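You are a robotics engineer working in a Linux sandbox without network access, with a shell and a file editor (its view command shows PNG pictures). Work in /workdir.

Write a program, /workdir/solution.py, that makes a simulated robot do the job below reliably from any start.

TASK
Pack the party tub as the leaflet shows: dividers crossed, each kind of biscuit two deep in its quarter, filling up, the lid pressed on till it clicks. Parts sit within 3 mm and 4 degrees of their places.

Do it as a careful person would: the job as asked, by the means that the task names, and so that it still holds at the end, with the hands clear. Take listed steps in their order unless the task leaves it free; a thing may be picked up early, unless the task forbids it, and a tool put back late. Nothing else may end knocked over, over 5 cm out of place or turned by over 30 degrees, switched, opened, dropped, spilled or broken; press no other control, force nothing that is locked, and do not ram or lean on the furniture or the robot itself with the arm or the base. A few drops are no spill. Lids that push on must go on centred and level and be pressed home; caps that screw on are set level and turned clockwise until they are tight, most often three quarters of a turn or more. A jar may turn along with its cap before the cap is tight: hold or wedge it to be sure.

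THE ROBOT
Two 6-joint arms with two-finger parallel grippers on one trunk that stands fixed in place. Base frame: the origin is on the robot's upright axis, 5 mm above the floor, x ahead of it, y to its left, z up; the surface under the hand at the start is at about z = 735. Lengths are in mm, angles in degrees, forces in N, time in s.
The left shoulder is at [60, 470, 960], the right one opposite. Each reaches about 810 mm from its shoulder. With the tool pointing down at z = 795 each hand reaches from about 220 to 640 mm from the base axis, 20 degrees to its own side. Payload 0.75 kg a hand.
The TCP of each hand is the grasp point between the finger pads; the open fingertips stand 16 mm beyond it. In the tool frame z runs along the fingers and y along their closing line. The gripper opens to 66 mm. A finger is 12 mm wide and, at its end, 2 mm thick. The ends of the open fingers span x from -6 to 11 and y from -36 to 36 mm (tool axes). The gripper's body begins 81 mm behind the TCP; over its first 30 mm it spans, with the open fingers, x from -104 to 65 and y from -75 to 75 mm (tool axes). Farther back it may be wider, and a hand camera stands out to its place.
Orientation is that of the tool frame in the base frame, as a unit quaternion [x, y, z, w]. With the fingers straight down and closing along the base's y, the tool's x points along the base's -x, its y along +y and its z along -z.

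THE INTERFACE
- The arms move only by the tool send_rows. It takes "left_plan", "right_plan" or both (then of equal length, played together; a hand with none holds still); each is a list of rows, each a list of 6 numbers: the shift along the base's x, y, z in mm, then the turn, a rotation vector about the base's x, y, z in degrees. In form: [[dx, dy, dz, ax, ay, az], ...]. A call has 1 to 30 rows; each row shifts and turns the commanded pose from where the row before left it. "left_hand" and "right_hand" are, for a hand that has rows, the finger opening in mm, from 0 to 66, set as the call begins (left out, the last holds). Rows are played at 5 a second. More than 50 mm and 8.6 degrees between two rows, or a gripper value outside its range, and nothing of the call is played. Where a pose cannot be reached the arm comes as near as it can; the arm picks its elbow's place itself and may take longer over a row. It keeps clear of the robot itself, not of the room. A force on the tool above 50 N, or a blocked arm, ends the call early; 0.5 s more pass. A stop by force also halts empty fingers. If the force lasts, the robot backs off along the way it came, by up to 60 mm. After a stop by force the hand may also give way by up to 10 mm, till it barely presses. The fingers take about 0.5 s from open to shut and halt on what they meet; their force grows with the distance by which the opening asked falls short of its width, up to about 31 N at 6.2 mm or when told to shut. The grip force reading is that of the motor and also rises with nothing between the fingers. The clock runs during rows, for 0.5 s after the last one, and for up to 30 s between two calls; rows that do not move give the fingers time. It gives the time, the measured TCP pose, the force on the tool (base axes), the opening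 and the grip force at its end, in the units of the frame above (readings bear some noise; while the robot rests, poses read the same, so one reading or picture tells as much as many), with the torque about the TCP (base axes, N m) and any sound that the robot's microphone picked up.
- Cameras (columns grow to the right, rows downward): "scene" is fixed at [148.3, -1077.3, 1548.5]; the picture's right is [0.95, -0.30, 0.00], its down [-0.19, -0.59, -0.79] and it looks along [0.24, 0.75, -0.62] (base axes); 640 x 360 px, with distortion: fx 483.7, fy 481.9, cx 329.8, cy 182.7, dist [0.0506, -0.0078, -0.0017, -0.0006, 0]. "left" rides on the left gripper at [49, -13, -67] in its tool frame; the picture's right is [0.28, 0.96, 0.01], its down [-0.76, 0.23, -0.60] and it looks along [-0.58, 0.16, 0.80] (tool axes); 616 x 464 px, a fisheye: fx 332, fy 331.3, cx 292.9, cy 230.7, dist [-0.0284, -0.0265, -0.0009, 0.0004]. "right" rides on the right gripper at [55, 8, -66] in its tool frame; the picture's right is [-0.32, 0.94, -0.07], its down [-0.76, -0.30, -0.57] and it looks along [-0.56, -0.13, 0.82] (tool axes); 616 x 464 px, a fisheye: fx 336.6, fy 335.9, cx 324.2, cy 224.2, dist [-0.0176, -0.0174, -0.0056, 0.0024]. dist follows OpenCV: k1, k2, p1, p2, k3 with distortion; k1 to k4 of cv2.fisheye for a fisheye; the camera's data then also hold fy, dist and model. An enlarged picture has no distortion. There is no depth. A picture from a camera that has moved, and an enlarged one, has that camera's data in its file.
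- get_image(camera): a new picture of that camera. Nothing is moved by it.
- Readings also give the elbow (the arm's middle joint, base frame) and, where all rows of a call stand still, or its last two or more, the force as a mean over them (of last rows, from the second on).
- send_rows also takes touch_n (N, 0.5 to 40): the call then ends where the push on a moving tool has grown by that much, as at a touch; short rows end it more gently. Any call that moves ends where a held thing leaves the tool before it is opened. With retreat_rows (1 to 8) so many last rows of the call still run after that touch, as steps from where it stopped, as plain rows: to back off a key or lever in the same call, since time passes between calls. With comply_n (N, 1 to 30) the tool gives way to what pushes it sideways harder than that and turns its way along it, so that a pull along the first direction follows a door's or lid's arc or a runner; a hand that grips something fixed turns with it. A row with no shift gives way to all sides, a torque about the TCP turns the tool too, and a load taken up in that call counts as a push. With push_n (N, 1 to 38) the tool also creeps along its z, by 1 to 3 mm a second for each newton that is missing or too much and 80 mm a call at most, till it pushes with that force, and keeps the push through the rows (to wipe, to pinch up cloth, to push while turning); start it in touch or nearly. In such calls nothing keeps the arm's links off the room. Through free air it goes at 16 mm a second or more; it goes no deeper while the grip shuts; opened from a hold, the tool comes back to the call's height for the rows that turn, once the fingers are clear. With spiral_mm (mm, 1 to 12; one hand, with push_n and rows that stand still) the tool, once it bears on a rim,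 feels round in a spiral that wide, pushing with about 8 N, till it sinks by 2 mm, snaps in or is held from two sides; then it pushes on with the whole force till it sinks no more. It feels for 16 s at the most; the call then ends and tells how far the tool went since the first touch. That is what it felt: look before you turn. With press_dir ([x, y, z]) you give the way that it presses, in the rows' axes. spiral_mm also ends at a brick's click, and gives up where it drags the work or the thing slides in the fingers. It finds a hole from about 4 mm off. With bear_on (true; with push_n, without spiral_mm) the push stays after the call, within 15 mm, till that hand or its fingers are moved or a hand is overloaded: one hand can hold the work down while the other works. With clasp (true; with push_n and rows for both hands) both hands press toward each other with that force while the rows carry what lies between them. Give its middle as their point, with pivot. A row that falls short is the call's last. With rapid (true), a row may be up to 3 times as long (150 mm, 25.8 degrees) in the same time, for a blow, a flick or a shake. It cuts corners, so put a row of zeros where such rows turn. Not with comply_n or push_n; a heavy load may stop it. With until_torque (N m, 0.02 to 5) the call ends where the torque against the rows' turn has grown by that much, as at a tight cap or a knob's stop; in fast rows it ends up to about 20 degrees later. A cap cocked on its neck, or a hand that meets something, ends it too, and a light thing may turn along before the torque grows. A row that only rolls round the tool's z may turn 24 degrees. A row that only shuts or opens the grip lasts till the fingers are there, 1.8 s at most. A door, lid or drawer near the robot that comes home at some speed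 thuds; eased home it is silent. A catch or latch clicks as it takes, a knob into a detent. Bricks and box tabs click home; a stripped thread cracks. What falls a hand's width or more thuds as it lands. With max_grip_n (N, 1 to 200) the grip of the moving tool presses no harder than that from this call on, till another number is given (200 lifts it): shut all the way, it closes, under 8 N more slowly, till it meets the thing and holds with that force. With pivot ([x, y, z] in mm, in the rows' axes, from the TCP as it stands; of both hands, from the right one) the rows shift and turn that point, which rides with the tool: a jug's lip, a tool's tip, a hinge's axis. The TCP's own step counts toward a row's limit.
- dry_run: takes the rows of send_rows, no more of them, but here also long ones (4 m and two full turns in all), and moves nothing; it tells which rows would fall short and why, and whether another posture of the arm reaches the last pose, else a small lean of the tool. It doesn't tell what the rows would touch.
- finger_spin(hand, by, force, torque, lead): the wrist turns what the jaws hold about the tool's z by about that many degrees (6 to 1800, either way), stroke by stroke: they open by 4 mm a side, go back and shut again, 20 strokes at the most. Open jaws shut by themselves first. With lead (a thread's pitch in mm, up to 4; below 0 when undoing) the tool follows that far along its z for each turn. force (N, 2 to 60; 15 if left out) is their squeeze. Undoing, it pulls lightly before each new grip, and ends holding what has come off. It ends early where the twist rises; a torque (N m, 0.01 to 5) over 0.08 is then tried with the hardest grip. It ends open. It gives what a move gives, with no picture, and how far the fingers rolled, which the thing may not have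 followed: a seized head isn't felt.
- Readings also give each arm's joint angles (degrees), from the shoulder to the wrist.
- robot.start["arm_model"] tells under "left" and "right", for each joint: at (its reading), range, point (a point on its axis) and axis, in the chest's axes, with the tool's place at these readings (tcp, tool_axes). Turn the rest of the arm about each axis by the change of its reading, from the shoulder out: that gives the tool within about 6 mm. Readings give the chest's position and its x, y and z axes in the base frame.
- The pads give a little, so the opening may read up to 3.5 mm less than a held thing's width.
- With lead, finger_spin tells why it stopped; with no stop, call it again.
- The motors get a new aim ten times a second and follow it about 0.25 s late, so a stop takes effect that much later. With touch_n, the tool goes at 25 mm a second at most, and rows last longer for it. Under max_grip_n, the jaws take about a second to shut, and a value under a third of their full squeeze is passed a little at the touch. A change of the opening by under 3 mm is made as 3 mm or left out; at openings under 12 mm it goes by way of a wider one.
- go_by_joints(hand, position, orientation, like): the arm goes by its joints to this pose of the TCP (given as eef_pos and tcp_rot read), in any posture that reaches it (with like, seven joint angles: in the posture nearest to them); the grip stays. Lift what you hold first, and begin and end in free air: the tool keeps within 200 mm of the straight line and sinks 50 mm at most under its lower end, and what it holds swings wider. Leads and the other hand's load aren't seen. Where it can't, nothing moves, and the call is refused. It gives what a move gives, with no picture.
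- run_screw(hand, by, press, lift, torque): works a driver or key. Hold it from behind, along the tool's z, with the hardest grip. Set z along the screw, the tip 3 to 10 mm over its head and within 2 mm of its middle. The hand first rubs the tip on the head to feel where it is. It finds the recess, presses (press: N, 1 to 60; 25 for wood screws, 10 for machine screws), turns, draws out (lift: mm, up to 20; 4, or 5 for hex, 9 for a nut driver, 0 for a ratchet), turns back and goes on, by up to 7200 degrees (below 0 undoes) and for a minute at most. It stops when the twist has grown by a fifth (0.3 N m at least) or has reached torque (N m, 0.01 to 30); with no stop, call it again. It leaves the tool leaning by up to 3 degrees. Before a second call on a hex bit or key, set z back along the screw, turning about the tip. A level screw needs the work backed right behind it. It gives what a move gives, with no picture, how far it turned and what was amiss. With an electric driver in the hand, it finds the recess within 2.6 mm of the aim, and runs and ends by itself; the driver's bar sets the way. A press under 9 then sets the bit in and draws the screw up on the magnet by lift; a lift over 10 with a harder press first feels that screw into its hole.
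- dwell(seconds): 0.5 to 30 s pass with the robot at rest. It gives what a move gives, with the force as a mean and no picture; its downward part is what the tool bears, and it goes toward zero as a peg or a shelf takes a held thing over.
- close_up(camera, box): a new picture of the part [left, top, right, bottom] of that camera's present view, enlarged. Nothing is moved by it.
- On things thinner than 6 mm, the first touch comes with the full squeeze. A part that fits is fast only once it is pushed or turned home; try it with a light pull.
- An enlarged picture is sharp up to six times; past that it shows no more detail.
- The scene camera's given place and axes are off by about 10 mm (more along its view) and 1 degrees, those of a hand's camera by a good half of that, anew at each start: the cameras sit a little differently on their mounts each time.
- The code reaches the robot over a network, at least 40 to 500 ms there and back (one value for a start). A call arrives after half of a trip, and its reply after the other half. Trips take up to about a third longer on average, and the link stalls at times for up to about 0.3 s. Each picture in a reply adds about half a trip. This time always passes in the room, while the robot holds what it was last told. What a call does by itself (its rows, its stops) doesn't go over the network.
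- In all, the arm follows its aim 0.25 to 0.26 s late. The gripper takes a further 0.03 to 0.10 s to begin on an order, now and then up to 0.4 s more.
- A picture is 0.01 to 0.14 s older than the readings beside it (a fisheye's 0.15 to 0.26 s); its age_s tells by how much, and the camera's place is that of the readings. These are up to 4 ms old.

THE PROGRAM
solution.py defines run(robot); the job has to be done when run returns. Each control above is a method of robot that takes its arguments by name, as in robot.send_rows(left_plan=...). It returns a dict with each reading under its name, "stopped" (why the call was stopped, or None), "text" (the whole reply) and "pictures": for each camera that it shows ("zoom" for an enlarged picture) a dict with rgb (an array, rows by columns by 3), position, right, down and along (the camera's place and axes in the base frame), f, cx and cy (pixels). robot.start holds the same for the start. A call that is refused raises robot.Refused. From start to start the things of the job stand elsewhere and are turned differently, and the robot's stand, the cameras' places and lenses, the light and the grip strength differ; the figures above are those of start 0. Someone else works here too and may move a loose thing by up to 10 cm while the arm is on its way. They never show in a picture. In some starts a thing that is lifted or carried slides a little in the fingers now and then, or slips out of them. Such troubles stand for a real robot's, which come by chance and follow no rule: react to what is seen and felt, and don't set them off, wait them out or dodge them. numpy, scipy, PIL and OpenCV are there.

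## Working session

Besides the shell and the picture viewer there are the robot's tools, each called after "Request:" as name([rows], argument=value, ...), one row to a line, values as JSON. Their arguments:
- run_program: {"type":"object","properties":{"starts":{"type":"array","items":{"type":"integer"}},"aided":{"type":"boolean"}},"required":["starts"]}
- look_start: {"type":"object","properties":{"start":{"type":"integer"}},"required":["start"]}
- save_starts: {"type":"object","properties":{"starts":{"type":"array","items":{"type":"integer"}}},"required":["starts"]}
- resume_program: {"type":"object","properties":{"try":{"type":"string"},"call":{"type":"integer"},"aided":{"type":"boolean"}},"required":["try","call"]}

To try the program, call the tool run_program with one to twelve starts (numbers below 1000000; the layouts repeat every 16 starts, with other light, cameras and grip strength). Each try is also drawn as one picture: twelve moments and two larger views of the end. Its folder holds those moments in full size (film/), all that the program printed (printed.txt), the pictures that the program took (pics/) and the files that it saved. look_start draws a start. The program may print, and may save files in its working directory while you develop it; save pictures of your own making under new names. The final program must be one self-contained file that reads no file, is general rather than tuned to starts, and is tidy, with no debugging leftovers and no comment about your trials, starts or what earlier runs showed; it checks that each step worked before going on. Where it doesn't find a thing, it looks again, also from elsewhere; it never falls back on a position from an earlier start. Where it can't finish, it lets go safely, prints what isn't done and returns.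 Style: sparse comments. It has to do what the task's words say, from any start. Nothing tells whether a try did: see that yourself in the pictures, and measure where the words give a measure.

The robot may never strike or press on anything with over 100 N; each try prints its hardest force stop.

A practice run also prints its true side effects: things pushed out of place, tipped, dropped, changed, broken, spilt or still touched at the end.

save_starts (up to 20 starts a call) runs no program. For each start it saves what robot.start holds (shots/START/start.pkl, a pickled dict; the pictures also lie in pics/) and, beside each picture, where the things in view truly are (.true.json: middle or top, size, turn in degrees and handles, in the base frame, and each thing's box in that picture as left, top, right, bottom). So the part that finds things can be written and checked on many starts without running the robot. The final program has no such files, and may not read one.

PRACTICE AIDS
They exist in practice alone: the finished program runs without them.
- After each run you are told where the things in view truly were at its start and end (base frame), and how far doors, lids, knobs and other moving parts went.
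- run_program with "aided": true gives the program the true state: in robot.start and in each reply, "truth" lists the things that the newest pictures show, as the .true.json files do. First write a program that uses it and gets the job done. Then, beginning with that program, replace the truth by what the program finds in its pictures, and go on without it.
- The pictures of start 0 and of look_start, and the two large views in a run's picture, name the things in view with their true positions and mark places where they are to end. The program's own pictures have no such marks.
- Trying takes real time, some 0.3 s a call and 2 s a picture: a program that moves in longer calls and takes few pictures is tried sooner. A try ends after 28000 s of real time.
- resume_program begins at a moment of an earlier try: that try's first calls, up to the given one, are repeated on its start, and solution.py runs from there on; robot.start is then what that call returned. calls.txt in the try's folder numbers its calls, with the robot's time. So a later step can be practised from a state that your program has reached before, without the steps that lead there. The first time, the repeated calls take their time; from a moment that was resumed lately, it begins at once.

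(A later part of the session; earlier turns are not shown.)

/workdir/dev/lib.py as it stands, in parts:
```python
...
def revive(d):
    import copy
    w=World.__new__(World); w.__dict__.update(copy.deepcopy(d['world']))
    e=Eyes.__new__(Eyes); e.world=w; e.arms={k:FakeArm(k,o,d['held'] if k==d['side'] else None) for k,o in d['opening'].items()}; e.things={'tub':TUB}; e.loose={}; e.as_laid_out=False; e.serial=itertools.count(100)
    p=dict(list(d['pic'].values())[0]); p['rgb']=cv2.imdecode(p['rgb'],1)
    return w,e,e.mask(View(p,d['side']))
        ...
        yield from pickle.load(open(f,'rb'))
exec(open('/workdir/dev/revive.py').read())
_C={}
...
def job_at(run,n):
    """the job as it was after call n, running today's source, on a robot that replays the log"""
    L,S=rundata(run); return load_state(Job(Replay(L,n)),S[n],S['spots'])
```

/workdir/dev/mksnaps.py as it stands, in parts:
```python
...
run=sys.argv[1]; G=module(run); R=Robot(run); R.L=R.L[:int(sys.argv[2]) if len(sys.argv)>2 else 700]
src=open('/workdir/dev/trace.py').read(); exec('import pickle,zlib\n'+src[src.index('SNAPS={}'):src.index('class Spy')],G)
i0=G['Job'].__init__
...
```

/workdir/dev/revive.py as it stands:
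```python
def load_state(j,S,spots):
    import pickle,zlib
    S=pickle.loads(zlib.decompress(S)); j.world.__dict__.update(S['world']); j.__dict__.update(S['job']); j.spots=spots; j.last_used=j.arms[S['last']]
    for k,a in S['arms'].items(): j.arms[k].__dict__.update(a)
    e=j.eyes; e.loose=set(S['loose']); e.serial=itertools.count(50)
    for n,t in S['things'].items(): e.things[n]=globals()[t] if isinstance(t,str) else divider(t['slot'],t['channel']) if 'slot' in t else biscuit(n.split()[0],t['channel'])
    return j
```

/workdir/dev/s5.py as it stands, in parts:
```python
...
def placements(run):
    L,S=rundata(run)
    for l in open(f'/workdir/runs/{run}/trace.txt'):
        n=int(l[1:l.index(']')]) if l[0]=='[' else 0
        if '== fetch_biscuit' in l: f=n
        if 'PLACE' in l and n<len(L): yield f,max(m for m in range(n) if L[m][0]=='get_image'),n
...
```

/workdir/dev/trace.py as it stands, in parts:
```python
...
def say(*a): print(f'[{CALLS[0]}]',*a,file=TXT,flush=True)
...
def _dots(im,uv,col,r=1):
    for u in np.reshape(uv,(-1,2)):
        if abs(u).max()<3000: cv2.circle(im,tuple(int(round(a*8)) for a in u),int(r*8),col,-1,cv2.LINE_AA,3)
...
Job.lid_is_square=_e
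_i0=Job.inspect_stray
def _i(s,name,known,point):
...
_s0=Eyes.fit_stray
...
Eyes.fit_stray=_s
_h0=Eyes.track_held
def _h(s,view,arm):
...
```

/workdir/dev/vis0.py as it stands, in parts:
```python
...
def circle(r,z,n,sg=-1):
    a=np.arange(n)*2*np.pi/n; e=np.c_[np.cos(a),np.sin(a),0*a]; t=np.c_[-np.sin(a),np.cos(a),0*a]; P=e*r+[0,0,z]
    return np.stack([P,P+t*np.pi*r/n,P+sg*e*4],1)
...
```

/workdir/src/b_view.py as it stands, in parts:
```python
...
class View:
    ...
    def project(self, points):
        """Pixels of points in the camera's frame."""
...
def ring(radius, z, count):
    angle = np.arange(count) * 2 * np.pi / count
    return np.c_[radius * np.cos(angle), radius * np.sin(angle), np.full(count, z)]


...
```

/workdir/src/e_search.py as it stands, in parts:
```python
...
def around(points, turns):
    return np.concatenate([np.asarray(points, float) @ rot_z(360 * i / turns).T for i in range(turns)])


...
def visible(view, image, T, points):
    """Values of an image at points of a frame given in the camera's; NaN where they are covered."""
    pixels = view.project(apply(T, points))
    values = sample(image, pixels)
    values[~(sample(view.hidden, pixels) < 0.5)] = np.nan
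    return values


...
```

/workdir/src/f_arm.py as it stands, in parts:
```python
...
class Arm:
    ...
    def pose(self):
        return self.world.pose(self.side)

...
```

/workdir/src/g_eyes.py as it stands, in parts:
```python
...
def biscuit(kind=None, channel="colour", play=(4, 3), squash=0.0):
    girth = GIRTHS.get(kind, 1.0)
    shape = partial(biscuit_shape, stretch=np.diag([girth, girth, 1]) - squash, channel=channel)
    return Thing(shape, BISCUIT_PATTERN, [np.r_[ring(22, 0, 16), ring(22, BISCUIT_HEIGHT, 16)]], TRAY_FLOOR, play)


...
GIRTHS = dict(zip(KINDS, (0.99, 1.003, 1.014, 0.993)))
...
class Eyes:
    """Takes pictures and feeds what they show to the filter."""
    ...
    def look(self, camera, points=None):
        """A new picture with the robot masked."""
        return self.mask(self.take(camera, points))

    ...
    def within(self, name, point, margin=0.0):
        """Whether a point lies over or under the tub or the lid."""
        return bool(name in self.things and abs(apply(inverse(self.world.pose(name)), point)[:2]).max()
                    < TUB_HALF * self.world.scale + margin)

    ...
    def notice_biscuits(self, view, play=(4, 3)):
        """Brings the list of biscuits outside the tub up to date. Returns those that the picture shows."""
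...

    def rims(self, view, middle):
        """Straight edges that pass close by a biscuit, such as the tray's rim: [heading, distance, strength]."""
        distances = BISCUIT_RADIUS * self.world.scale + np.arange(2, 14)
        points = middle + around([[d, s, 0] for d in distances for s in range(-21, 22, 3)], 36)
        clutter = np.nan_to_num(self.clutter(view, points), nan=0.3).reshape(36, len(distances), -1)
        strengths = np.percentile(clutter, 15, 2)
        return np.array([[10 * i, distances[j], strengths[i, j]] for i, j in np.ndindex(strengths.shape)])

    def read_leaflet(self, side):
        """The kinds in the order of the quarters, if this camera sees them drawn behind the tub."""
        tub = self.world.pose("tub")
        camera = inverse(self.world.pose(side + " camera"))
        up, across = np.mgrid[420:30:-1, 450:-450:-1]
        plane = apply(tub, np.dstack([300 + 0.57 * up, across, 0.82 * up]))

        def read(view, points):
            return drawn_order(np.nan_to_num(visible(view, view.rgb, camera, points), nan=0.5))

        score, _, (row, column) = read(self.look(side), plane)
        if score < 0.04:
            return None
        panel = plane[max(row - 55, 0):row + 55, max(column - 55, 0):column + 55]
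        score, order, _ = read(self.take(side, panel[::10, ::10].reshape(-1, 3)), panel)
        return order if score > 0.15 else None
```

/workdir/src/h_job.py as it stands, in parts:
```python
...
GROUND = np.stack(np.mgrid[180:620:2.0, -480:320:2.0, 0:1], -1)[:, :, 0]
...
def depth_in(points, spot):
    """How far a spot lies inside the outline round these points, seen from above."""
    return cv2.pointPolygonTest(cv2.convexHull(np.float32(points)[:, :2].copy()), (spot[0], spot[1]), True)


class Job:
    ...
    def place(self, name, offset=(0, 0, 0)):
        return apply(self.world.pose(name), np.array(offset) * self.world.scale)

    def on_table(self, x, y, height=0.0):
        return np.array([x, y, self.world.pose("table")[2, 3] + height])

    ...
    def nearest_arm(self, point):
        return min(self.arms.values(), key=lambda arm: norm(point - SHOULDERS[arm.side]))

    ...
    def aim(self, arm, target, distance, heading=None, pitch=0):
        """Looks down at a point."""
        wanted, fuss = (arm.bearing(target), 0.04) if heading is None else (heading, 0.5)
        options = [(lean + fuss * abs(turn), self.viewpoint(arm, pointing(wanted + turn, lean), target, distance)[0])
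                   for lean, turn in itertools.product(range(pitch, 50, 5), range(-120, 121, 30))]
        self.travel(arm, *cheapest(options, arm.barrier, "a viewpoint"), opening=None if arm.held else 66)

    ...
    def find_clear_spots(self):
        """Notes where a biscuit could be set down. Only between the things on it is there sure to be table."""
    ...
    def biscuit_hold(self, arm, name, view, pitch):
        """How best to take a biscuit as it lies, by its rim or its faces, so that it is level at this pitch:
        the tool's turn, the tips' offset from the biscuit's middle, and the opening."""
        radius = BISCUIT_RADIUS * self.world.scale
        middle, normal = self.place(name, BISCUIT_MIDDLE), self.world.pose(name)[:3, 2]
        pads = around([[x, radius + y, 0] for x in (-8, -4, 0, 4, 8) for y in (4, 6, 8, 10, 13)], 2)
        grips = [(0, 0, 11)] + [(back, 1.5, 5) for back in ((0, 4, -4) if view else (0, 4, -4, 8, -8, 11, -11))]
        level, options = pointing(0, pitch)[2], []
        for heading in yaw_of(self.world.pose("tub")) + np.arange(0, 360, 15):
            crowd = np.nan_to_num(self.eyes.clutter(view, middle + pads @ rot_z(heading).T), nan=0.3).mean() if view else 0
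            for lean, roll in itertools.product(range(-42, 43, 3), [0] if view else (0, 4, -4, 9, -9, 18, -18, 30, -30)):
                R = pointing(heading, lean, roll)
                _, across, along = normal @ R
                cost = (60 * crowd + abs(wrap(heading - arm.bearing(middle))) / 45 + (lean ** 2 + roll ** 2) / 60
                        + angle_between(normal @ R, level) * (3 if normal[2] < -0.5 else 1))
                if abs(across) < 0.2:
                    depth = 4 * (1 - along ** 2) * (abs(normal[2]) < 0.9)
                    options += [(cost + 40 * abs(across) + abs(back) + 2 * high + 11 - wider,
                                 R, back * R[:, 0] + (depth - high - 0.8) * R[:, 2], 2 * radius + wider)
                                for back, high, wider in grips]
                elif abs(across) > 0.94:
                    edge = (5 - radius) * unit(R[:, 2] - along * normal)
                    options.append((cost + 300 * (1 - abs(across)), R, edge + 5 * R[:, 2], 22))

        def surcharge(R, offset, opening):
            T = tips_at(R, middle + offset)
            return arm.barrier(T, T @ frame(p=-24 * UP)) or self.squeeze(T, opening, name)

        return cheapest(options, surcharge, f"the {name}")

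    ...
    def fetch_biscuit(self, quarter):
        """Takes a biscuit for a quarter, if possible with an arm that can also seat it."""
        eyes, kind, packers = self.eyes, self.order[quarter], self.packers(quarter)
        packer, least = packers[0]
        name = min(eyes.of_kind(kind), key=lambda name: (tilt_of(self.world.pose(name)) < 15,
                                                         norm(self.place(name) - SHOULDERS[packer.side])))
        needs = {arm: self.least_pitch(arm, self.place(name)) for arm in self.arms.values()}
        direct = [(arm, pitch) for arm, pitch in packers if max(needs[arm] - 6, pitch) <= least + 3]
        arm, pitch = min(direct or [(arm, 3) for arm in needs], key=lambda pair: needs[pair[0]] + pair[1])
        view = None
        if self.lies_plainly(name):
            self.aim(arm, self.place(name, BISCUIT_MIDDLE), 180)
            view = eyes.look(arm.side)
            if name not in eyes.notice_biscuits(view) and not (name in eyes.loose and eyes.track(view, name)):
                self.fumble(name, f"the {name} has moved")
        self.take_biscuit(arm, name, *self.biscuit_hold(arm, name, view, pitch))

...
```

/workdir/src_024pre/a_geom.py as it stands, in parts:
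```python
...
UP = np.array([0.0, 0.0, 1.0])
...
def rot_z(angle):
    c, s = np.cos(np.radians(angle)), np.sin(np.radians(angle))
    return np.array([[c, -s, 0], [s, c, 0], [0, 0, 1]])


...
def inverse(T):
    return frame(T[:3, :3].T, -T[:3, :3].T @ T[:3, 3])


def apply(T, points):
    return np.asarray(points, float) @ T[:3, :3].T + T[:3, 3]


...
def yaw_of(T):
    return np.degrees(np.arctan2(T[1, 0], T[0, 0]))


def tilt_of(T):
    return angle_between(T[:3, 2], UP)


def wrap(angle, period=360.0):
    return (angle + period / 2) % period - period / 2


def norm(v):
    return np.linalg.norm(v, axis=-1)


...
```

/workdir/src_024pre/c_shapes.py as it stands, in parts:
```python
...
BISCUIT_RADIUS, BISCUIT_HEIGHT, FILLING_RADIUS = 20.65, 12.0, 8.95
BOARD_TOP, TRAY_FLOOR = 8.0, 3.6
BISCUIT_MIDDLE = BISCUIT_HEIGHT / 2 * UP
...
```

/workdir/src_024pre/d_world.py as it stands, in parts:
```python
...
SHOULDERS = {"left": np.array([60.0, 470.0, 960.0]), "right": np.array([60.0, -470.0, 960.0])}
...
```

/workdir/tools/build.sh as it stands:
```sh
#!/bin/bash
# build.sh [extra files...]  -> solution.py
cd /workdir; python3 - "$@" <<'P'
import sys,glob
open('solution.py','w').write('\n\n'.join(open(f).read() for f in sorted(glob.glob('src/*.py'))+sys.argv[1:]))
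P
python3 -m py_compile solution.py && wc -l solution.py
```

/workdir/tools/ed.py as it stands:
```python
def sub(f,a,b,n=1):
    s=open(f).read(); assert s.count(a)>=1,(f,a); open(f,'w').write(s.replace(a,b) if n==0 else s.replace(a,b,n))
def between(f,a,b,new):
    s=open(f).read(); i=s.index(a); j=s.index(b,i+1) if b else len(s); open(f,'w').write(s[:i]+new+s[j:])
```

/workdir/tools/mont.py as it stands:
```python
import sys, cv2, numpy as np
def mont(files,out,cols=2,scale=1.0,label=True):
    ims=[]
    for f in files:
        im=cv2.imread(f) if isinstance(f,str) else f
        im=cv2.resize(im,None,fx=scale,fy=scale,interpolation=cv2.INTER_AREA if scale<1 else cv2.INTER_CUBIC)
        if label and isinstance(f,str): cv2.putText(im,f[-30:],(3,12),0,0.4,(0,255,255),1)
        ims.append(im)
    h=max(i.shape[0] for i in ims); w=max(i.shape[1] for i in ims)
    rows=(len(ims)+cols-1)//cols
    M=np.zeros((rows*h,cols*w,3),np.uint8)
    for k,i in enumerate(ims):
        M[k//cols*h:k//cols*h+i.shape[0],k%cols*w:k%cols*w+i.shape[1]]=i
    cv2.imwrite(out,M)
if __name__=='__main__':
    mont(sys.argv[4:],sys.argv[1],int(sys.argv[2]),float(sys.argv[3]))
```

View /workdir/view/a.png

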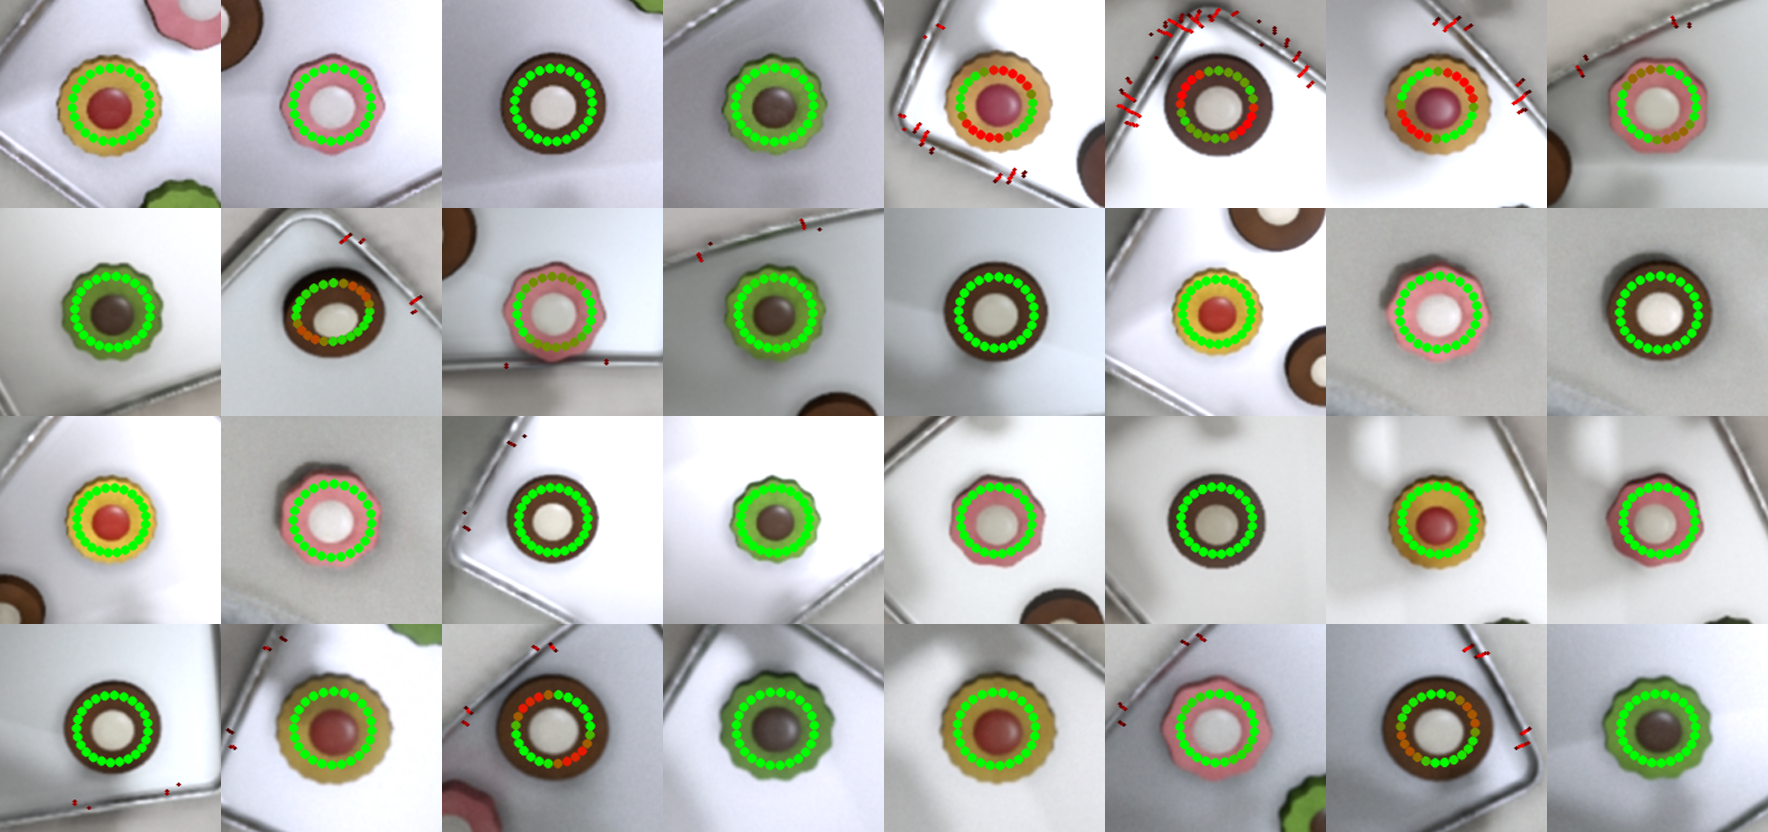

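```bash
cd /workdir && python - <<'EOF'
import sys; sys.path.insert(0,'tools')
from ed import *
c,b,g,h,f,e=('src/'+n+'.py' for n in('c_shapes','b_view','g_eyes','h_job','f_arm','e_search'))
between(g,'    def rims(','    def read_leaflet(','''    def crowding(self, view, middle, headings):
        """For each heading of the hand: how much is in the fingers' way beside a biscuit.
        A straight edge counts most, as a finger outside the tray's rim would take the tray along."""
        radius = BISCUIT_RADIUS * self.world.scale
        turns, distances = np.arange(0, 360, 10)[:, None], radius + np.arange(-3, 14)
        lines = around([[across, along, 0] for across in distances for along in range(-21, 22, 3)], len(turns))
        clutter = np.nan_to_num(self.clutter(view, middle + lines), nan=0.2).reshape(len(turns), len(distances), -1)
        rims = np.minimum(2 * np.percentile(clutter, 15, 2), 1)
        pads = around([[x, radius + y, 0] for x in (-8, -4, 0, 4, 8) for y in (4, 6, 8, 10, 13)], 2)
        for heading in headings:
            angles = np.radians(turns - heading)
            reach = (radius + 7.5) * abs(np.sin(angles)) + 5 * abs(np.cos(angles))
            yield (rims * np.clip((reach + 4 - distances) / 8, 0, 1.5)).max() + np.nan_to_num(
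                self.clutter(view, middle + pads @ rot_z(heading).T), nan=0.3).mean()

''')
between(h,'        pads = around(','        grips =','')
between(h,'        for heading in yaw_of(self.world.pose("tub")) + np.arange','            for lean, roll in','''        headings = yaw_of(self.world.pose("tub")) + np.arange(0, 360, 15)
        for heading, crowd in zip(headings, self.eyes.crowding(view, middle, headings) if view else 0 * headings):
''')
sub(h,'cost = (60 * crowd','cost = (40 * crowd')
EOF
cat dev/s2.py; grep -n "==\|!!\|close_on" runs/023_start61/trace.txt | grep -v hover | sed -n 18,50p | cut -c1-110
```

```text
import sys; sys.path.insert(0,'/workdir/dev')
from lib import *
ims=[]
for run,n in (('023_start61',227),('023_start48',110),('023_start52',110),('023_start53',110),('023_start51',106),('023_start56',100)):
    j=job_at(run,n); im=np.full((440,800,3),255,np.uint8); P=lambda p:(int(320-p[1]),int(620-p[0]))
    for c,s in j.spots: cv2.circle(im,P(s),4,(0,int(255-4*c),int(4*c)),-1)
    for b in j.eyes.loose: cv2.circle(im,P(j.place(b)),20,(0,0,0),1)
    for nm in('tub','lid'): cv2.polylines(im,[np.array([P(p) for p in j.place(nm,around([[80,80,0]],4))])],True,(255,0,0))
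    for s in SHOULDERS.values():
        for r in(575,610): cv2.circle(im,P(s),r,(150,150,150),1)
    ims.append(im)
mont(ims,'view/a.png',3,0.55)
279:[89] == fetch_biscuit 0
305:[92] == take_biscuit left butter biscuit 3
311:[100]    close_on butter biscuit 3 tips in thing [-0.6  1.1  5.0] pitch 3
312:[100] == close_on left butter biscuit 3 5
314:[102] == deliver_biscuit left
315:[102] == set_down left
322:[111] == fetch_biscuit 0
350:[114] == take_biscuit right butter biscuit 3
356:[122]    close_on butter biscuit 3 tips in thing [0.0 0.6 6.3] pitch 0
357:[122] == close_on right butter biscuit 3 5
359:[124] == deliver_biscuit right
376:[133] == check_quarter 0
377:[133] == look_into_tub right
387:[135] == fetch_biscuit 1
398:[138] == take_biscuit left strawberry biscuit 9
404:[143]    close_on strawberry biscuit 9 tips in thing [-0.1  1.1  6.1] pitch 21
405:[143] == close_on left strawberry biscuit 9 5
407:[145] == deliver_biscuit left
408:[145] == set_down left
415:[152] == fetch_biscuit 1
439:[155] == take_biscuit right strawberry biscuit 9
445:[160]    close_on strawberry biscuit 9 tips in thing [ 0.2 -0.5  6.8] pitch 0
446:[160] == close_on right strawberry biscuit 9 5
448:[162] == deliver_biscuit right
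465:[171] == check_quarter 1
466:[171] == look_into_tub right
478:[173] == fetch_biscuit 2
489:[176] == take_biscuit left chocolate biscuit 8
495:[181]    close_on chocolate biscuit 8 tips in thing [ 0.2 -0.7  5.5] pitch 15
496:[181] == close_on left chocolate biscuit 8 5
498:[183] == deliver_biscuit left
499:[183] == set_down left
506:[190] == fetch_biscuit 2
```

```bash
cd /workdir && python - <<'EOF'
import sys; sys.path.insert(0,'tools')
from ed import *
c,b,g,h,f,e=('src/'+n+'.py' for n in('c_shapes','b_view','g_eyes','h_job','f_arm','e_search'))
between(h,'    def find_clear_spots','    def read_leaflet','''    def find_clear_spots(self):
        """Notes where a biscuit could be set down. Only between and behind the things is there sure to be table."""
        eyes, maps = self.eyes, []
        for target in (np.mean([self.place(name) for name in eyes.loose], 0), self.place("tub", (0, 60, 0))):
            arm = self.nearest_arm(target)
            self.aim(arm, target + [30, 0, 0], 330, 0, -10)
            view = eyes.look(arm.side)
            eyes.notice_biscuits(view, (0.5, 0.4))
            maps.append(eyes.clutter(view, GROUND + self.on_table(0, 0, 5)))
        clutter = np.nan_to_num(np.fmax(*maps), nan=0.1)
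        tray = [self.place(name) for name in eyes.loose]
        self.last_seen = np.mean(tray, 0)
        for spot in tray:
            clutter[norm((GROUND - spot)[..., :2]) < 28] = 0
        disc = norm(np.mgrid[-15:16, -15:16].T) < 15
        clutter = ndimage.convolve(clutter, disc / disc.sum())[::4, ::4]
        table = np.concatenate([spot + ring(25, 0, 8) for spot in tray]
                               + [self.place(name, around([[75, 75, 0]], 4)) for name in ("tub", "lid")])
        table = np.r_[table, table + [100, 0, 0]]
        self.spots = [(500 * mess + 10 * (-45 < depth_in(tray, spot) < -8),
                       spot + TRAY_FLOOR * UP * (depth_in(tray, spot) > -30))
                      for spot, mess in zip(GROUND[::4, ::4].reshape(-1, 3), clutter.ravel())
                      if mess < 0.15 and depth_in(table, spot) > 0]

''')
EOF
cat > dev/s2.py <<'EOF'
import sys; sys.path.insert(0,'/workdir/dev')
from lib import *
ims=[]
for run in sys.argv[1:]:
    n=[int(l[1:l.index(']')]) for l in open(f'runs/{run}/trace.txt') if '== find_clear' in l][0]
    j=job_at(run,n); V=[]; c0=j.eyes.clutter; G=np.dstack([*np.meshgrid(np.arange(620,180,-1),np.arange(320,-480,-1),indexing='ij'),np.zeros((440,800))])
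    def cl(v,p): V.append(visible(v,v.rgb,inverse(j.world.pose(v.camera)),G+j.on_table(0,0,3))); return c0(v,p)
    j.eyes.clutter=cl; j.find_clear_spots()
    im=np.ascontiguousarray(np.nan_to_num(np.where(np.isnan(V[1]),V[0],V[1])[...,::-1]*200).clip(0,255).astype(np.uint8)); P=lambda p:(int(320-p[1]),int(620-p[0]))
    for c,s in j.spots: cv2.circle(im,P(s),2,(0,int(255-6*c),int(6*c)),-1)
    for s in SHOULDERS.values():
        for r in(575,610): cv2.circle(im,P(s),r,(255,100,0),1)
    ims.append(im)
mont(ims,'view/a.png',3,0.75)
EOF
python dev/s2.py 023_start{61,48,52,53,51,56}
```

```text
(no output)
```

View /workdir/view/a.png

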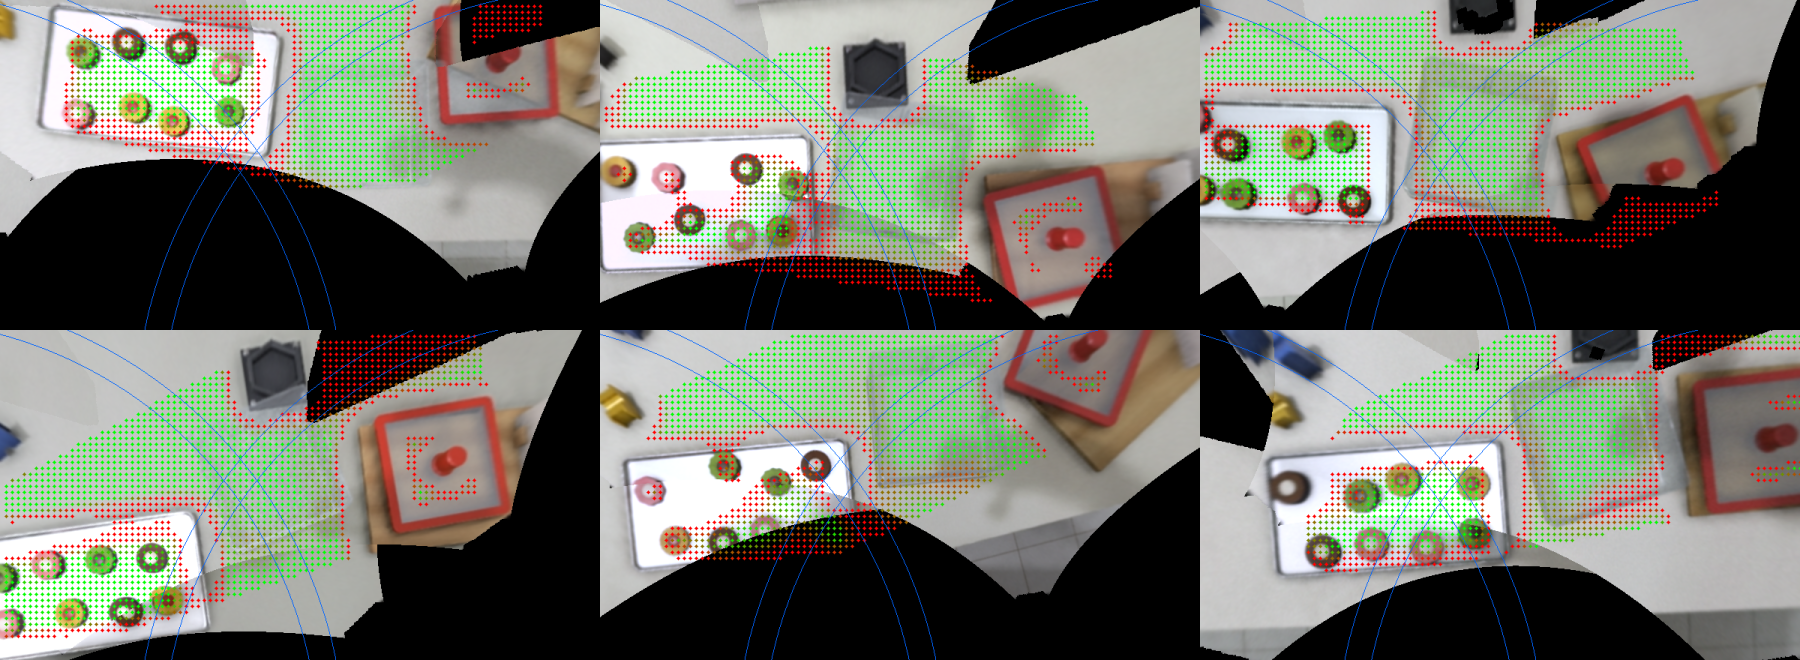

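```bash
cd /workdir && python - <<'EOF'
import sys; sys.path.insert(0,'tools')
from ed import *
c,b,g,h,f,e=('src/'+n+'.py' for n in('c_shapes','b_view','g_eyes','h_job','f_arm','e_search'))
between(h,'    def find_clear_spots','    def read_leaflet','''    def find_clear_spots(self):
        """Notes where a biscuit could be set down. Only near and behind the things is there sure to be table."""
        eyes, maps = self.eyes, []
        self.last_seen = np.mean([self.place(name) for name in eyes.loose], 0)
        for target in (self.last_seen, self.on_table(310, -10), self.place("tub", (30, 30, 0))):
            arm = self.nearest_arm(target)
            self.aim(arm, target, 330, 0, -10)
            view = eyes.look(arm.side)
            eyes.notice_biscuits(view, (0.5, 0.4))
            maps.append(np.nan_to_num(eyes.clutter(view, GROUND + self.on_table(0, 0, 5)), nan=1.0))
        tray = [self.place(name) for name in eyes.loose]
        bare = np.all([norm((GROUND - spot)[..., :2]) > 29 for spot in tray], 0)
        disc = norm(np.mgrid[-15:16, -15:16].T) < 15
        clutter = np.min([ndimage.convolve(seen * bare, disc / disc.sum())[::4, ::4] for seen in maps], 0)
        table = np.concatenate([spot + ring(25, 0, 8) for spot in tray]
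                               + [self.place(name, around([[75, 75, 0]], 4)) for name in ("tub", "lid")])
        table = np.r_[table, table + [80, 0, 0]]
        self.spots = [(500 * mess + 10 * (-45 < depth_in(tray, spot) < -8) + max(-depth_in(table, spot), 0) / 2,
                       spot + TRAY_FLOOR * UP * (depth_in(tray, spot) > -30))
                      for spot, mess in zip(GROUND[::4, ::4].reshape(-1, 3), clutter.ravel())
                      if mess < 0.15 and depth_in(table, spot) > -25 and not eyes.within("lid", spot, 30)]

''')
sub(h,'''        arm, pitch = min(direct or [(arm, 3) for arm in needs], key=lambda pair: needs[pair[0]] + pair[1])''','''        helpers = [(arm, 3) for arm in needs if arm is packer or needs[packer] > 24]
        arm, pitch = min(direct or helpers, key=lambda pair: needs[pair[0]] + pair[1])''')
t='dev/trace.py'
between(t,'_i0=Job.inspect_stray','_h0=Eyes.track_held','''_s0=Eyes.fit_strays
def _s(s,shots,kind,point):
    P=_s0(s,shots,kind,point); T=TRUTH['now'] or []; tub=[t for t in T if t['name']=='party tub']; B=inverse(s.world.pose('tub')); k=s.world.scale
    tr=(lambda c:(np.array(c)-[*tub[0]['centre'][:2],tub[0]['foot_top_z'][0]])@rot_z(wrap(tub[0]['yaw'],90))) if tub else lambda c:apply(B,c)
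    say('   STRAY',kind[:4],'at',apply(B,point),*[f'{apply(p,BISCUIT_MIDDLE*k)} t{tilt_of(p):.0f}' for p in P],'| true',*[f"{tr(t['centre'])} t{t['tilt']}" for t in T if t['name'].startswith(kind[:4])])
    for p in P:
        for v,C in shots:
            for Q,c in((ring(20.65,0,24),(255,0,0)),(np.r_[ring(20.65,12,24),ring(9,12,10)],(255,255,0))): _dots(v.im,v.project(apply(C@p,Q*k)),c)
    return P
Eyes.fit_strays=_s
''')
sub('dev/revive.py',"else biscuit(n.split()[0],t['channel'])","else biscuit(n.split()[0],t['channel'],squash=np.diag([GIRTHS.get(n.split()[0],1)]*2+[1])-t['stretch'] if 'stretch' in t else 0)")
EOF
tools/build.sh dev/trace.py && python -c "import solution" && rm -f trace.txt
```

```text
2330 solution.py
```

Request:
run_program(starts=[48,49,51,52,61,37], aided=true)

```text
start 48: the program ran to its end; ended at 935 s after 410 calls; force stops 0; side effects: none; picture: runs/024_start48/film.png
truly, at the start (base frame, mm): party tub middle [383.0, -60.0, 757.0], turned -98.0 degrees; tub divider middle [326.0, -404.0, 759.0], turned -174.0 degrees; tub divider middle [347.0, -438.0, 759.0], turned -175.0 degrees; pandan biscuit middle [371.0, 67.0, 744.0], turned 18.0 degrees; pandan biscuit middle [302.0, 269.0, 744.0], turned -10.0 degrees; chocolate biscuit middle [391.0, 127.0, 744.0], turned 37.0 degrees; chocolate biscuit middle [326.0, 204.0, 744.0], turned -118.0 degrees; strawberry biscuit middle [306.0, 137.0, 744.0], turned 66.0 degrees; strawberry biscuit middle [378.0, 229.0, 744.0], turned 40.0 degrees; butter biscuit middle [385.0, 293.0, 744.0], turned 77.0 degrees; butter biscuit middle [313.0, 83.0, 744.0], turned -99.0 degrees; tub lid middle [305.0, -270.0, 758.0], turned -165.0 degrees; biscuit tray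 middle [346.0, 184.0, 739.0], turned -87.0 degrees; middle bearing block middle [486.0, 348.0, 754.0], turned -96.0 degrees; lower bearing block middle [356.0, 378.0, 743.0], turned -107.0 degrees; upper bearing block middle [543.0, 326.0, 752.0], turned -40.0 degrees
truly, at the end (base frame, mm): party tub middle [386.0, -60.0, 757.0], turned -98.0 degrees; tub divider middle [386.0, -60.0, 755.0], turned -98.0 degrees; tub divider middle [386.0, -60.0, 755.0], turned 172.0 degrees; pandan biscuit middle [427.0, -28.0, 756.0], turned 5.0 degrees; chocolate biscuit middle [417.0, -102.0, 744.0], turned 24.0 degrees; chocolate biscuit middle [418.0, -101.0, 756.0], turned -161.0 degrees; strawberry biscuit middle [344.0, -92.0, 744.0], turned 49.0 degrees; strawberry biscuit middle [344.0, -92.0, 756.0], turned 26.0 degrees; butter biscuit middle [354.0, -19.0, 756.0], turned -58.0 degrees; tub lid middle [386.0, -60.0, 788.0], turned -98.0 degrees; lower bearing block middle [356.0, 378.0, 743.0], turned -107.0 degrees; lid board middle [319.0, -338.0, 744.0], turned -84.0 degrees; lower bearing block middle [441.0, 391.0, 743.0], turned -52.0 degrees; middle bearing block middle [484.0, 471.0, 754.0], turned -62.0 degrees; middle bearing block middle [486.0, 348.0, 754.0], turned -96.0 degrees; upper bearing block middle [546.0, 498.0, 752.0], turned -101.0 degrees
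[207] pack the biscuits: the fingers missed the chocolate biscuit 2

start 49: the program ran to its end; ended at 585 s after 335 calls; force stops 0; side effects: none; picture: runs/024_start49/film.png
truly, at the start (base frame, mm): party tub middle [368.0, -351.0, 759.0], turned -90.0 degrees; tub divider middle [298.0, -689.0, 760.0], turned 157.0 degrees; tub divider middle [298.0, -736.0, 760.0], turned 157.0 degrees; pandan biscuit middle [383.0, 35.0, 745.0], turned -90.0 degrees; pandan biscuit middle [439.0, -48.0, 745.0], turned 69.0 degrees; chocolate biscuit middle [350.0, -208.0, 745.0], turned -135.0 degrees; chocolate biscuit middle [447.0, -149.0, 745.0], turned 79.0 degrees; strawberry biscuit middle [376.0, -139.0, 745.0], turned 91.0 degrees; strawberry biscuit middle [472.0, 21.0, 745.0], turned 139.0 degrees; butter biscuit middle [367.0, -46.0, 745.0], turned -89.0 degrees; butter biscuit middle [408.0, -192.0, 745.0], turned 149.0 degrees; tub lid middle [319.0, -558.0, 759.0], turned 2.0 degrees; biscuit tray middle [409.0, -96.0, 740.0], turned -99.0 degrees; lower bearing block middle [585.0, 56.0, 744.0], turned -73.0 degrees; lower bearing block middle [561.0, 150.0, 744.0], turned -45.0 degrees
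truly, at the end (base frame, mm): party tub middle [368.0, -351.0, 759.0], turned -91.0 degrees; tub divider middle [367.0, -351.0, 756.0], turned -91.0 degrees; tub divider middle [368.0, -351.0, 756.0], turned 179.0 degrees; pandan biscuit middle [408.0, -312.0, 757.0], turned 91.0 degrees; pandan biscuit middle [408.0, -313.0, 745.0], turned 24.0 degrees; chocolate biscuit middle [405.0, -389.0, 745.0], turned 121.0 degrees; chocolate biscuit middle [404.0, -390.0, 757.0], turned 64.0 degrees; strawberry biscuit middle [327.0, -389.0, 745.0], turned 46.0 degrees; strawberry biscuit middle [328.0, -389.0, 757.0], turned 32.0 degrees; butter biscuit middle [329.0, -310.0, 757.0], turned -119.0 degrees; butter biscuit middle [330.0, -310.0, 745.0], turned 100.0 degrees; tub lid middle [368.0, -351.0, 791.0], turned -1.0 degrees; lid board middle [327.0, -624.0, 745.0], turned -114.0 degrees; handwheel roller middle [695.0, 496.0, 771.0], turned -107.0 degrees
[303] press the lid on: the right arm was stopped: stopped in row 8 (right hand): the held thing left the tool

start 51: the program ran to its end; ended at 1064 s after 525 calls; force stops 0; side effects: none; picture: runs/024_start51/film.png
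truly, at the start (base frame, mm): party tub middle [486.0, -114.0, 769.0], turned -84.0 degrees; tub divider middle [628.0, -431.0, 771.0], turned -163.0 degrees; tub divider middle [663.0, -468.0, 771.0], turned -136.0 degrees; chocolate biscuit middle [433.0, 33.0, 757.0], turned 94.0 degrees; chocolate biscuit middle [332.0, 154.0, 757.0], turned -49.0 degrees; pandan biscuit middle [431.0, 150.0, 757.0], turned 166.0 degrees; pandan biscuit middle [410.0, 84.0, 757.0], turned -93.0 degrees; strawberry biscuit middle [399.0, 249.0, 757.0], turned -66.0 degrees; strawberry biscuit middle [347.0, 101.0, 757.0], turned -86.0 degrees; butter biscuit middle [334.0, 217.0, 757.0], turned 6.0 degrees; butter biscuit middle [341.0, 6.0, 757.0], turned -169.0 degrees; tub lid middle [576.0, -302.0, 770.0], turned -21.0 degrees; biscuit tray middle [382.0, 133.0, 752.0], turned -84.0 degrees; lower bearing block middle [508.0, 288.0, 757.0], turned -56.0 degrees; lower bearing block middle [461.0, 365.0, 757.0], turned -35.0 degrees; lid board middle [583.0, -383.0, 757.0], turned -46.0 degrees
truly, at the end (base frame, mm): party tub middle [486.0, -113.0, 769.0], turned -84.0 degrees; tub divider middle [487.0, -112.0, 767.0], turned -84.0 degrees; tub divider middle [486.0, -112.0, 767.0], turned -174.0 degrees; chocolate biscuit middle [519.0, -73.0, 768.0], turned 142.0 degrees; pandan biscuit middle [527.0, -144.0, 768.0], turned 64.0 degrees; pandan biscuit middle [528.0, -144.0, 757.0], turned -161.0 degrees; strawberry biscuit middle [454.0, -150.0, 768.0], turned -116.0 degrees; strawberry biscuit middle [454.0, -152.0, 757.0], turned -167.0 degrees; butter biscuit middle [446.0, -79.0, 768.0], turned 32.0 degrees; butter biscuit middle [447.0, -79.0, 757.0],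 turned 146.0 degrees; tub lid middle [486.0, -113.0, 799.0], turned 6.0 degrees; lower bearing block middle [461.0, 365.0, 757.0], turned -35.0 degrees; middle bearing block middle [528.0, 437.0, 769.0], turned -78.0 degrees; lower bearing block middle [508.0, 288.0, 757.0], turned -56.0 degrees; lid board middle [582.0, -382.0, 757.0], turned -47.0 degrees; upper bearing block middle [631.0, 452.0, 768.0], turned -60.0 degrees
[330] pack the biscuits: the pandan biscuit 2 has moved
[488] press the lid on: the lid lies askew on the tub

start 52: the program ran to its end; ended at 833 s after 437 calls; force stops 0; side effects: none; picture: runs/024_start52/film.png
truly, at the start (base frame, mm): party tub middle [422.0, -43.0, 761.0], turned -99.0 degrees; tub divider middle [411.0, -379.0, 763.0], turned -166.0 degrees; tub divider middle [423.0, -417.0, 763.0], turned -168.0 degrees; chocolate biscuit middle [423.0, 273.0, 749.0], turned -60.0 degrees; chocolate biscuit middle [352.0, 113.0, 749.0], turned -87.0 degrees; pandan biscuit middle [360.0, 262.0, 749.0], turned -174.0 degrees; pandan biscuit middle [435.0, 133.0, 749.0], turned -25.0 degrees; strawberry biscuit middle [354.0, 178.0, 749.0], turned 18.0 degrees; strawberry biscuit middle [459.0, 323.0, 749.0], turned 61.0 degrees; butter biscuit middle [426.0, 186.0, 749.0], turned 48.0 degrees; butter biscuit middle [365.0, 317.0, 749.0], turned -104.0 degrees; tub lid middle [388.0, -271.0, 762.0], turned 23.0 degrees; lower bearing block middle [475.0, 448.0, 748.0], turned -47.0 degrees; lower bearing block middle [543.0, 363.0, 748.0], turned -88.0 degrees; middle bearing block middle [569.0, 430.0, 760.0], turned -115.0 degrees; middle bearing block middle [597.0, 328.0, 760.0], turned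 -55.0 degrees
truly, at the end (base frame, mm): party tub middle [423.0, -39.0, 761.0], turned -100.0 degrees; tub divider middle [423.0, -40.0, 759.0], turned 80.0 degrees; tub divider middle [423.0, -39.0, 759.0], turned 170.0 degrees; chocolate biscuit middle [467.0, -8.0, 760.0], turned 129.0 degrees; pandan biscuit middle [454.0, -83.0, 760.0], turned 165.0 degrees; pandan biscuit middle [453.0, -84.0, 748.0], turned -2.0 degrees; strawberry biscuit middle [378.0, -70.0, 748.0], turned -47.0 degrees; strawberry biscuit middle [378.0, -71.0, 760.0], turned 55.0 degrees; tub lid middle [423.0, -39.0, 793.0], turned 80.0 degrees; lower bearing block middle [475.0, 448.0, 748.0], turned -47.0 degrees; lid board middle [395.0, -315.0, 748.0], turned -76.0 degrees; middle bearing block middle [569.0, 430.0, 760.0], turned -115.0 degrees; lower bearing block middle [543.0, 363.0, 748.0], turned -88.0 degrees; biscuit tray middle [403.0, 224.0, 744.0], turned -91.0 degrees; middle bearing block middle [597.0, 328.0, 760.0], turned -55.0 degrees; upper bearing block middle [659.0, 471.0, 758.0], turned -71.0 degrees

start 61: the program ran to its end; ended at 864 s after 459 calls; force stops 0; side effects: none; picture: runs/024_start61/film.png
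truly, at the start (base frame, mm): party tub middle [443.0, -149.0, 758.0], turned -88.0 degrees; tub divider middle [541.0, -462.0, 760.0], turned 157.0 degrees; tub divider middle [513.0, -490.0, 760.0], turned 156.0 degrees; pandan biscuit middle [468.0, 17.0, 746.0], turned -148.0 degrees; pandan biscuit middle [543.0, 207.0, 746.0], turned -123.0 degrees; chocolate biscuit middle [555.0, 148.0, 746.0], turned -120.0 degrees; chocolate biscuit middle [550.0, 80.0, 746.0], turned 59.0 degrees; strawberry biscuit middle [523.0, 21.0, 746.0], turned 37.0 degrees; strawberry biscuit middle [464.0, 213.0, 746.0], turned -19.0 degrees; butter biscuit middle [473.0, 140.0, 746.0], turned 39.0 degrees; butter biscuit middle [455.0, 89.0, 746.0], turned 64.0 degrees; tub lid middle [531.0, -323.0, 759.0], turned 4.0 degrees; lid board middle [567.0, -402.0, 746.0], turned -113.0 degrees; biscuit tray middle [509.0, 111.0, 741.0], turned -96.0 degrees
truly, at the end (base frame, mm): party tub middle [446.0, -148.0, 758.0], turned -88.0 degrees; tub divider middle [446.0, -148.0, 756.0], turned -88.0 degrees; tub divider middle [446.0, -147.0, 756.0], turned -178.0 degrees; pandan biscuit middle [481.0, -110.0, 746.0], turned 167.0 degrees; pandan biscuit middle [481.0, -111.0, 757.0], turned 83.0 degrees; chocolate biscuit middle [484.0, -182.0, 757.0], turned 78.0 degrees; chocolate biscuit middle [483.0, -184.0, 746.0], turned -89.0 degrees; strawberry biscuit middle [409.0, -185.0, 746.0], turned -52.0 degrees; strawberry biscuit middle [410.0, -185.0, 757.0], turned 128.0 degrees; butter biscuit middle [407.0, -114.0, 757.0], turned -98.0 degrees; butter biscuit middle [407.0, -114.0, 746.0], turned -76.0 degrees; tub lid middle [446.0, -148.0, 788.0], turned 2.0 degrees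; lid board middle [566.0, -403.0, 746.0], turned -113.0 degrees; lower bearing block middle [574.0, 398.0, 745.0], turned -80.0 degrees; lower bearing block middle [585.0, 321.0, 745.0], turned -87.0 degrees; middle bearing block middle [660.0, 393.0, 757.0], turned -118.0 degrees
[136] pack the biscuits: the strawberry biscuit 8 has moved

start 37: the program ran to its end; ended at 966 s after 406 calls; force stops 0; side effects: biscuit strawberry broken; biscuit strawberry broken; picture: runs/024_start37/film.png
truly, at the start (base frame, mm): party tub middle [420.0, -34.0, 763.0], turned -67.0 degrees; tub divider middle [434.0, -371.0, 764.0], turned -173.0 degrees; tub divider middle [434.0, -406.0, 764.0], turned -167.0 degrees; pandan biscuit middle [316.0, 181.0, 750.0], turned -135.0 degrees; pandan biscuit middle [292.0, 311.0, 750.0], turned 0.0 degrees; chocolate biscuit middle [249.0, 150.0, 750.0], turned -97.0 degrees; chocolate biscuit middle [319.0, 115.0, 750.0], turned -175.0 degrees; strawberry biscuit middle [233.0, 303.0, 750.0], turned -80.0 degrees; strawberry biscuit middle [309.0, 250.0, 750.0], turned -175.0 degrees; butter biscuit middle [263.0, 99.0, 750.0], turned 115.0 degrees; butter biscuit middle [247.0, 220.0, 750.0], turned 111.0 degrees; tub lid middle [439.0, -258.0, 763.0], turned -80.0 degrees; middle bearing block middle [471.0, 316.0, 762.0], turned -137.0 degrees; lower bearing block middle [395.0, 375.0, 750.0], turned -31.0 degrees; upper bearing block middle [514.0, 382.0, 761.0], turned -131.0 degrees; biscuit tray middle [281.0, 198.0, 746.0], turned -82.0 degrees
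truly, at the end (base frame, mm): party tub middle [417.0, -35.0, 763.0], turned -68.0 degrees; tub divider middle [417.0, -35.0, 761.0], turned -68.0 degrees; tub divider middle [417.0, -35.0, 761.0], turned 22.0 degrees; pandan biscuit middle [437.0, 13.0, 762.0], turned 165.0 degrees; pandan biscuit middle [436.0, 12.0, 750.0], turned -30.0 degrees; chocolate biscuit middle [464.0, -53.0, 761.0], turned -62.0 degrees; chocolate biscuit middle [465.0, -54.0, 750.0], turned 139.0 degrees; strawberry biscuit middle [396.0, -84.0, 762.0], turned 12.0 degrees; strawberry biscuit middle [396.0, -84.0, 750.0], turned 125.0 degrees; butter biscuit middle [369.0, -15.0, 750.0], turned -170.0 degrees; butter biscuit middle [370.0, -15.0, 762.0], turned -69.0 degrees; tub lid middle [417.0, -35.0, 794.0], turned -68.0 degrees; lower bearing block middle [404.0, 459.0, 750.0], turned -81.0 degrees; lower bearing block middle [395.0, 375.0, 750.0], turned -31.0 degrees; middle bearing block middle [477.0, 454.0, 762.0], turned -78.0 degrees; upper bearing block middle [514.0, 382.0, 761.0], turned -131.0 degrees
```

```bash
cd /workdir && python tools/score.py 024_start{48,49,51,52,61,37}; for r in 024_start37 021_start37; do echo $r; grep -A12 "close_on strawberry" runs/$r/trace.txt | grep "grip\|tips in" | cut -c1-120; grep "PLACE st" -A1 runs/$r/trace.txt | cut -c1-120; done
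```

```text
024_start48 div z4 (0.0,0.0) y0 t0; div z4 (0.0,0.0) y0 t180; paBL z4 (-0.7,0.8); paBL z15 (-1.5,-0.3); chBR z4 (-1.1,0.4); chBR z15 (-0.3,1.5); stFR z4 (0.5,0.1); stFR z15 (0.5,0.1); buFL z15 (0.3,-1.5); buFL z4 (-0.6,-2.7)!; lid z39 (0.0,0.0) y0 t0
024_start49 div z4 (-1.0,-0.0) y0 t0; div z4 (-0.0,1.0) y0 t179; paBL z16 (-0.1,0.3); paBL z4 (-0.1,-0.7); chBR z4 (-0.7,2.1); chBR z16 (-1.7,1.1); stFR z4 (-0.9,0.7); stFR z16 (0.1,0.7); buFL z16 (-0.3,0.9); buFL z4 (0.7,0.9); lid z42 (0.0,0.0) y0 t0
024_start51 div z4 (0.0,0.0) y0 t0; div z4 (0.0,0.0) y0 t180; chBL z4 (0.3,-0.4); chBL z15 (-0.7,-0.3); paBR z15 (0.8,1.6); paBR z4 (0.8,1.6); stFR z15 (0.9,2.2); stFR z4 (-0.2,1.4); buFL z15 (-0.5,1.4); buFL z4 (0.4,0.3); lid z39 (0.0,0.0) y0 t0
024_start52 div z4 (0.0,0.0) y0 t0; div z4 (-1.0,-0.2) y0 t180; chBL z16 (-1.4,0.8); chBL z4 (-0.4,1.0); paBR z16 (-0.2,1.2); paBR z4 (-2.0,-0.1); stFR z4 (-1.7,-0.3); stFR z16 (-0.8,-0.2); buFL z4 (1.0,-0.0); buFL z16 (0.6,1.9); lid z41 (0.0,0.0) y0 t0
024_start61 div z4 (1.0,-1.0) y0 t0; div z4 (1.0,-0.0) y0 t179; paBL z4 (0.8,-0.7); paBL z15 (0.8,-1.7); chBR z15 (1.3,0.1); chBR z4 (-0.8,-1.8); stFR z4 (-0.9,-0.3); stFR z15 (0.1,-0.3); buFL z15 (-0.4,-2.1); buFL z4 (-0.4,-2.1); lid z39 (1.0,-0.0) y0 t0
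024_start37 div z4 (0.0,0.0) y0 t0; div z4 (0.9,-0.4) y0 t180; paBL z15 (0.5,-0.3); paBL z4 (-0.8,-0.9); chBR z14 (0.8,2.3); chBR z3 (0.8,2.3); stFR z15 (-0.5,0.3); stFR z4 (-0.5,0.3); buFL z4 (0.9,-0.8); buFL z15 (0.9,-0.8); lid z39 (0.0,0.0) y0 t0
024_start37
[135]    close_on strawberry biscuit 2 tips in thing [-0.4 -0.5  7.0] pitch 3
[136]    grip (0, 4) {} -> 33.5 2.9
[142]    grip (43.5,) {} -> 43.5 0.0
[151]    close_on strawberry biscuit 2 tips in thing [0.9 0.4 5.3] pitch 0
[152]    grip (0, 4) {} -> 34.5 2.2
[247]    close_on strawberry biscuit 8 tips in thing [ 0.3 -0.2  5.7] pitch 3
[248]    grip (0, 4) {} -> 32.0 7.4
[254]    grip (41.2,) {} -> 41.2 0.1
[265]    close_on strawberry biscuit 8 tips in thing [0.2 0.5 5.9] pitch 0
[266]    grip (0, 4) {} -> 34.0 3.1
[161]    PLACE st r L 0 [-0.1  0.2  4.8] tilt 1 pitch 2 room 1.6 toolx [-1.0  0.0]
[162]    grip (np.float64(41.947852548993744),) {} -> 41.5 0.2
--
[273]    PLACE st r L 1 [-0.5 -0.5  3.6] tilt 4 pitch 0 room 4.6 toolx [-1.0 -0.0]
[274]    grip (np.float64(43.89307788528981),) {} -> 44.0 0.2
021_start37
[131]    close_on strawberry biscuit 3 tips in thing [-0.4  1.2  5.4] pitch 3
[132]    grip (0, 5) {} -> 34.5 3.9
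[142]    grip (44.5,) {} -> 44.5 0.1
[153]    close_on strawberry biscuit 3 tips in thing [-0.0 -0.4  5.3] pitch 0
[154]    grip (0, 5) {} -> 33.5 3.7
[276]    close_on strawberry biscuit 8 tips in thing [-0.7  0.7  5.6] pitch 3
[277]    grip (0, 5) {} -> 33.8 3.5
[285]    grip (43.5,) {} -> 43.5 0.0
[294]    close_on strawberry biscuit 8 tips in thing [-0.3  0.8  5.5] pitch 0
[295]    grip (0, 5) {} -> 33.0 4.0
```

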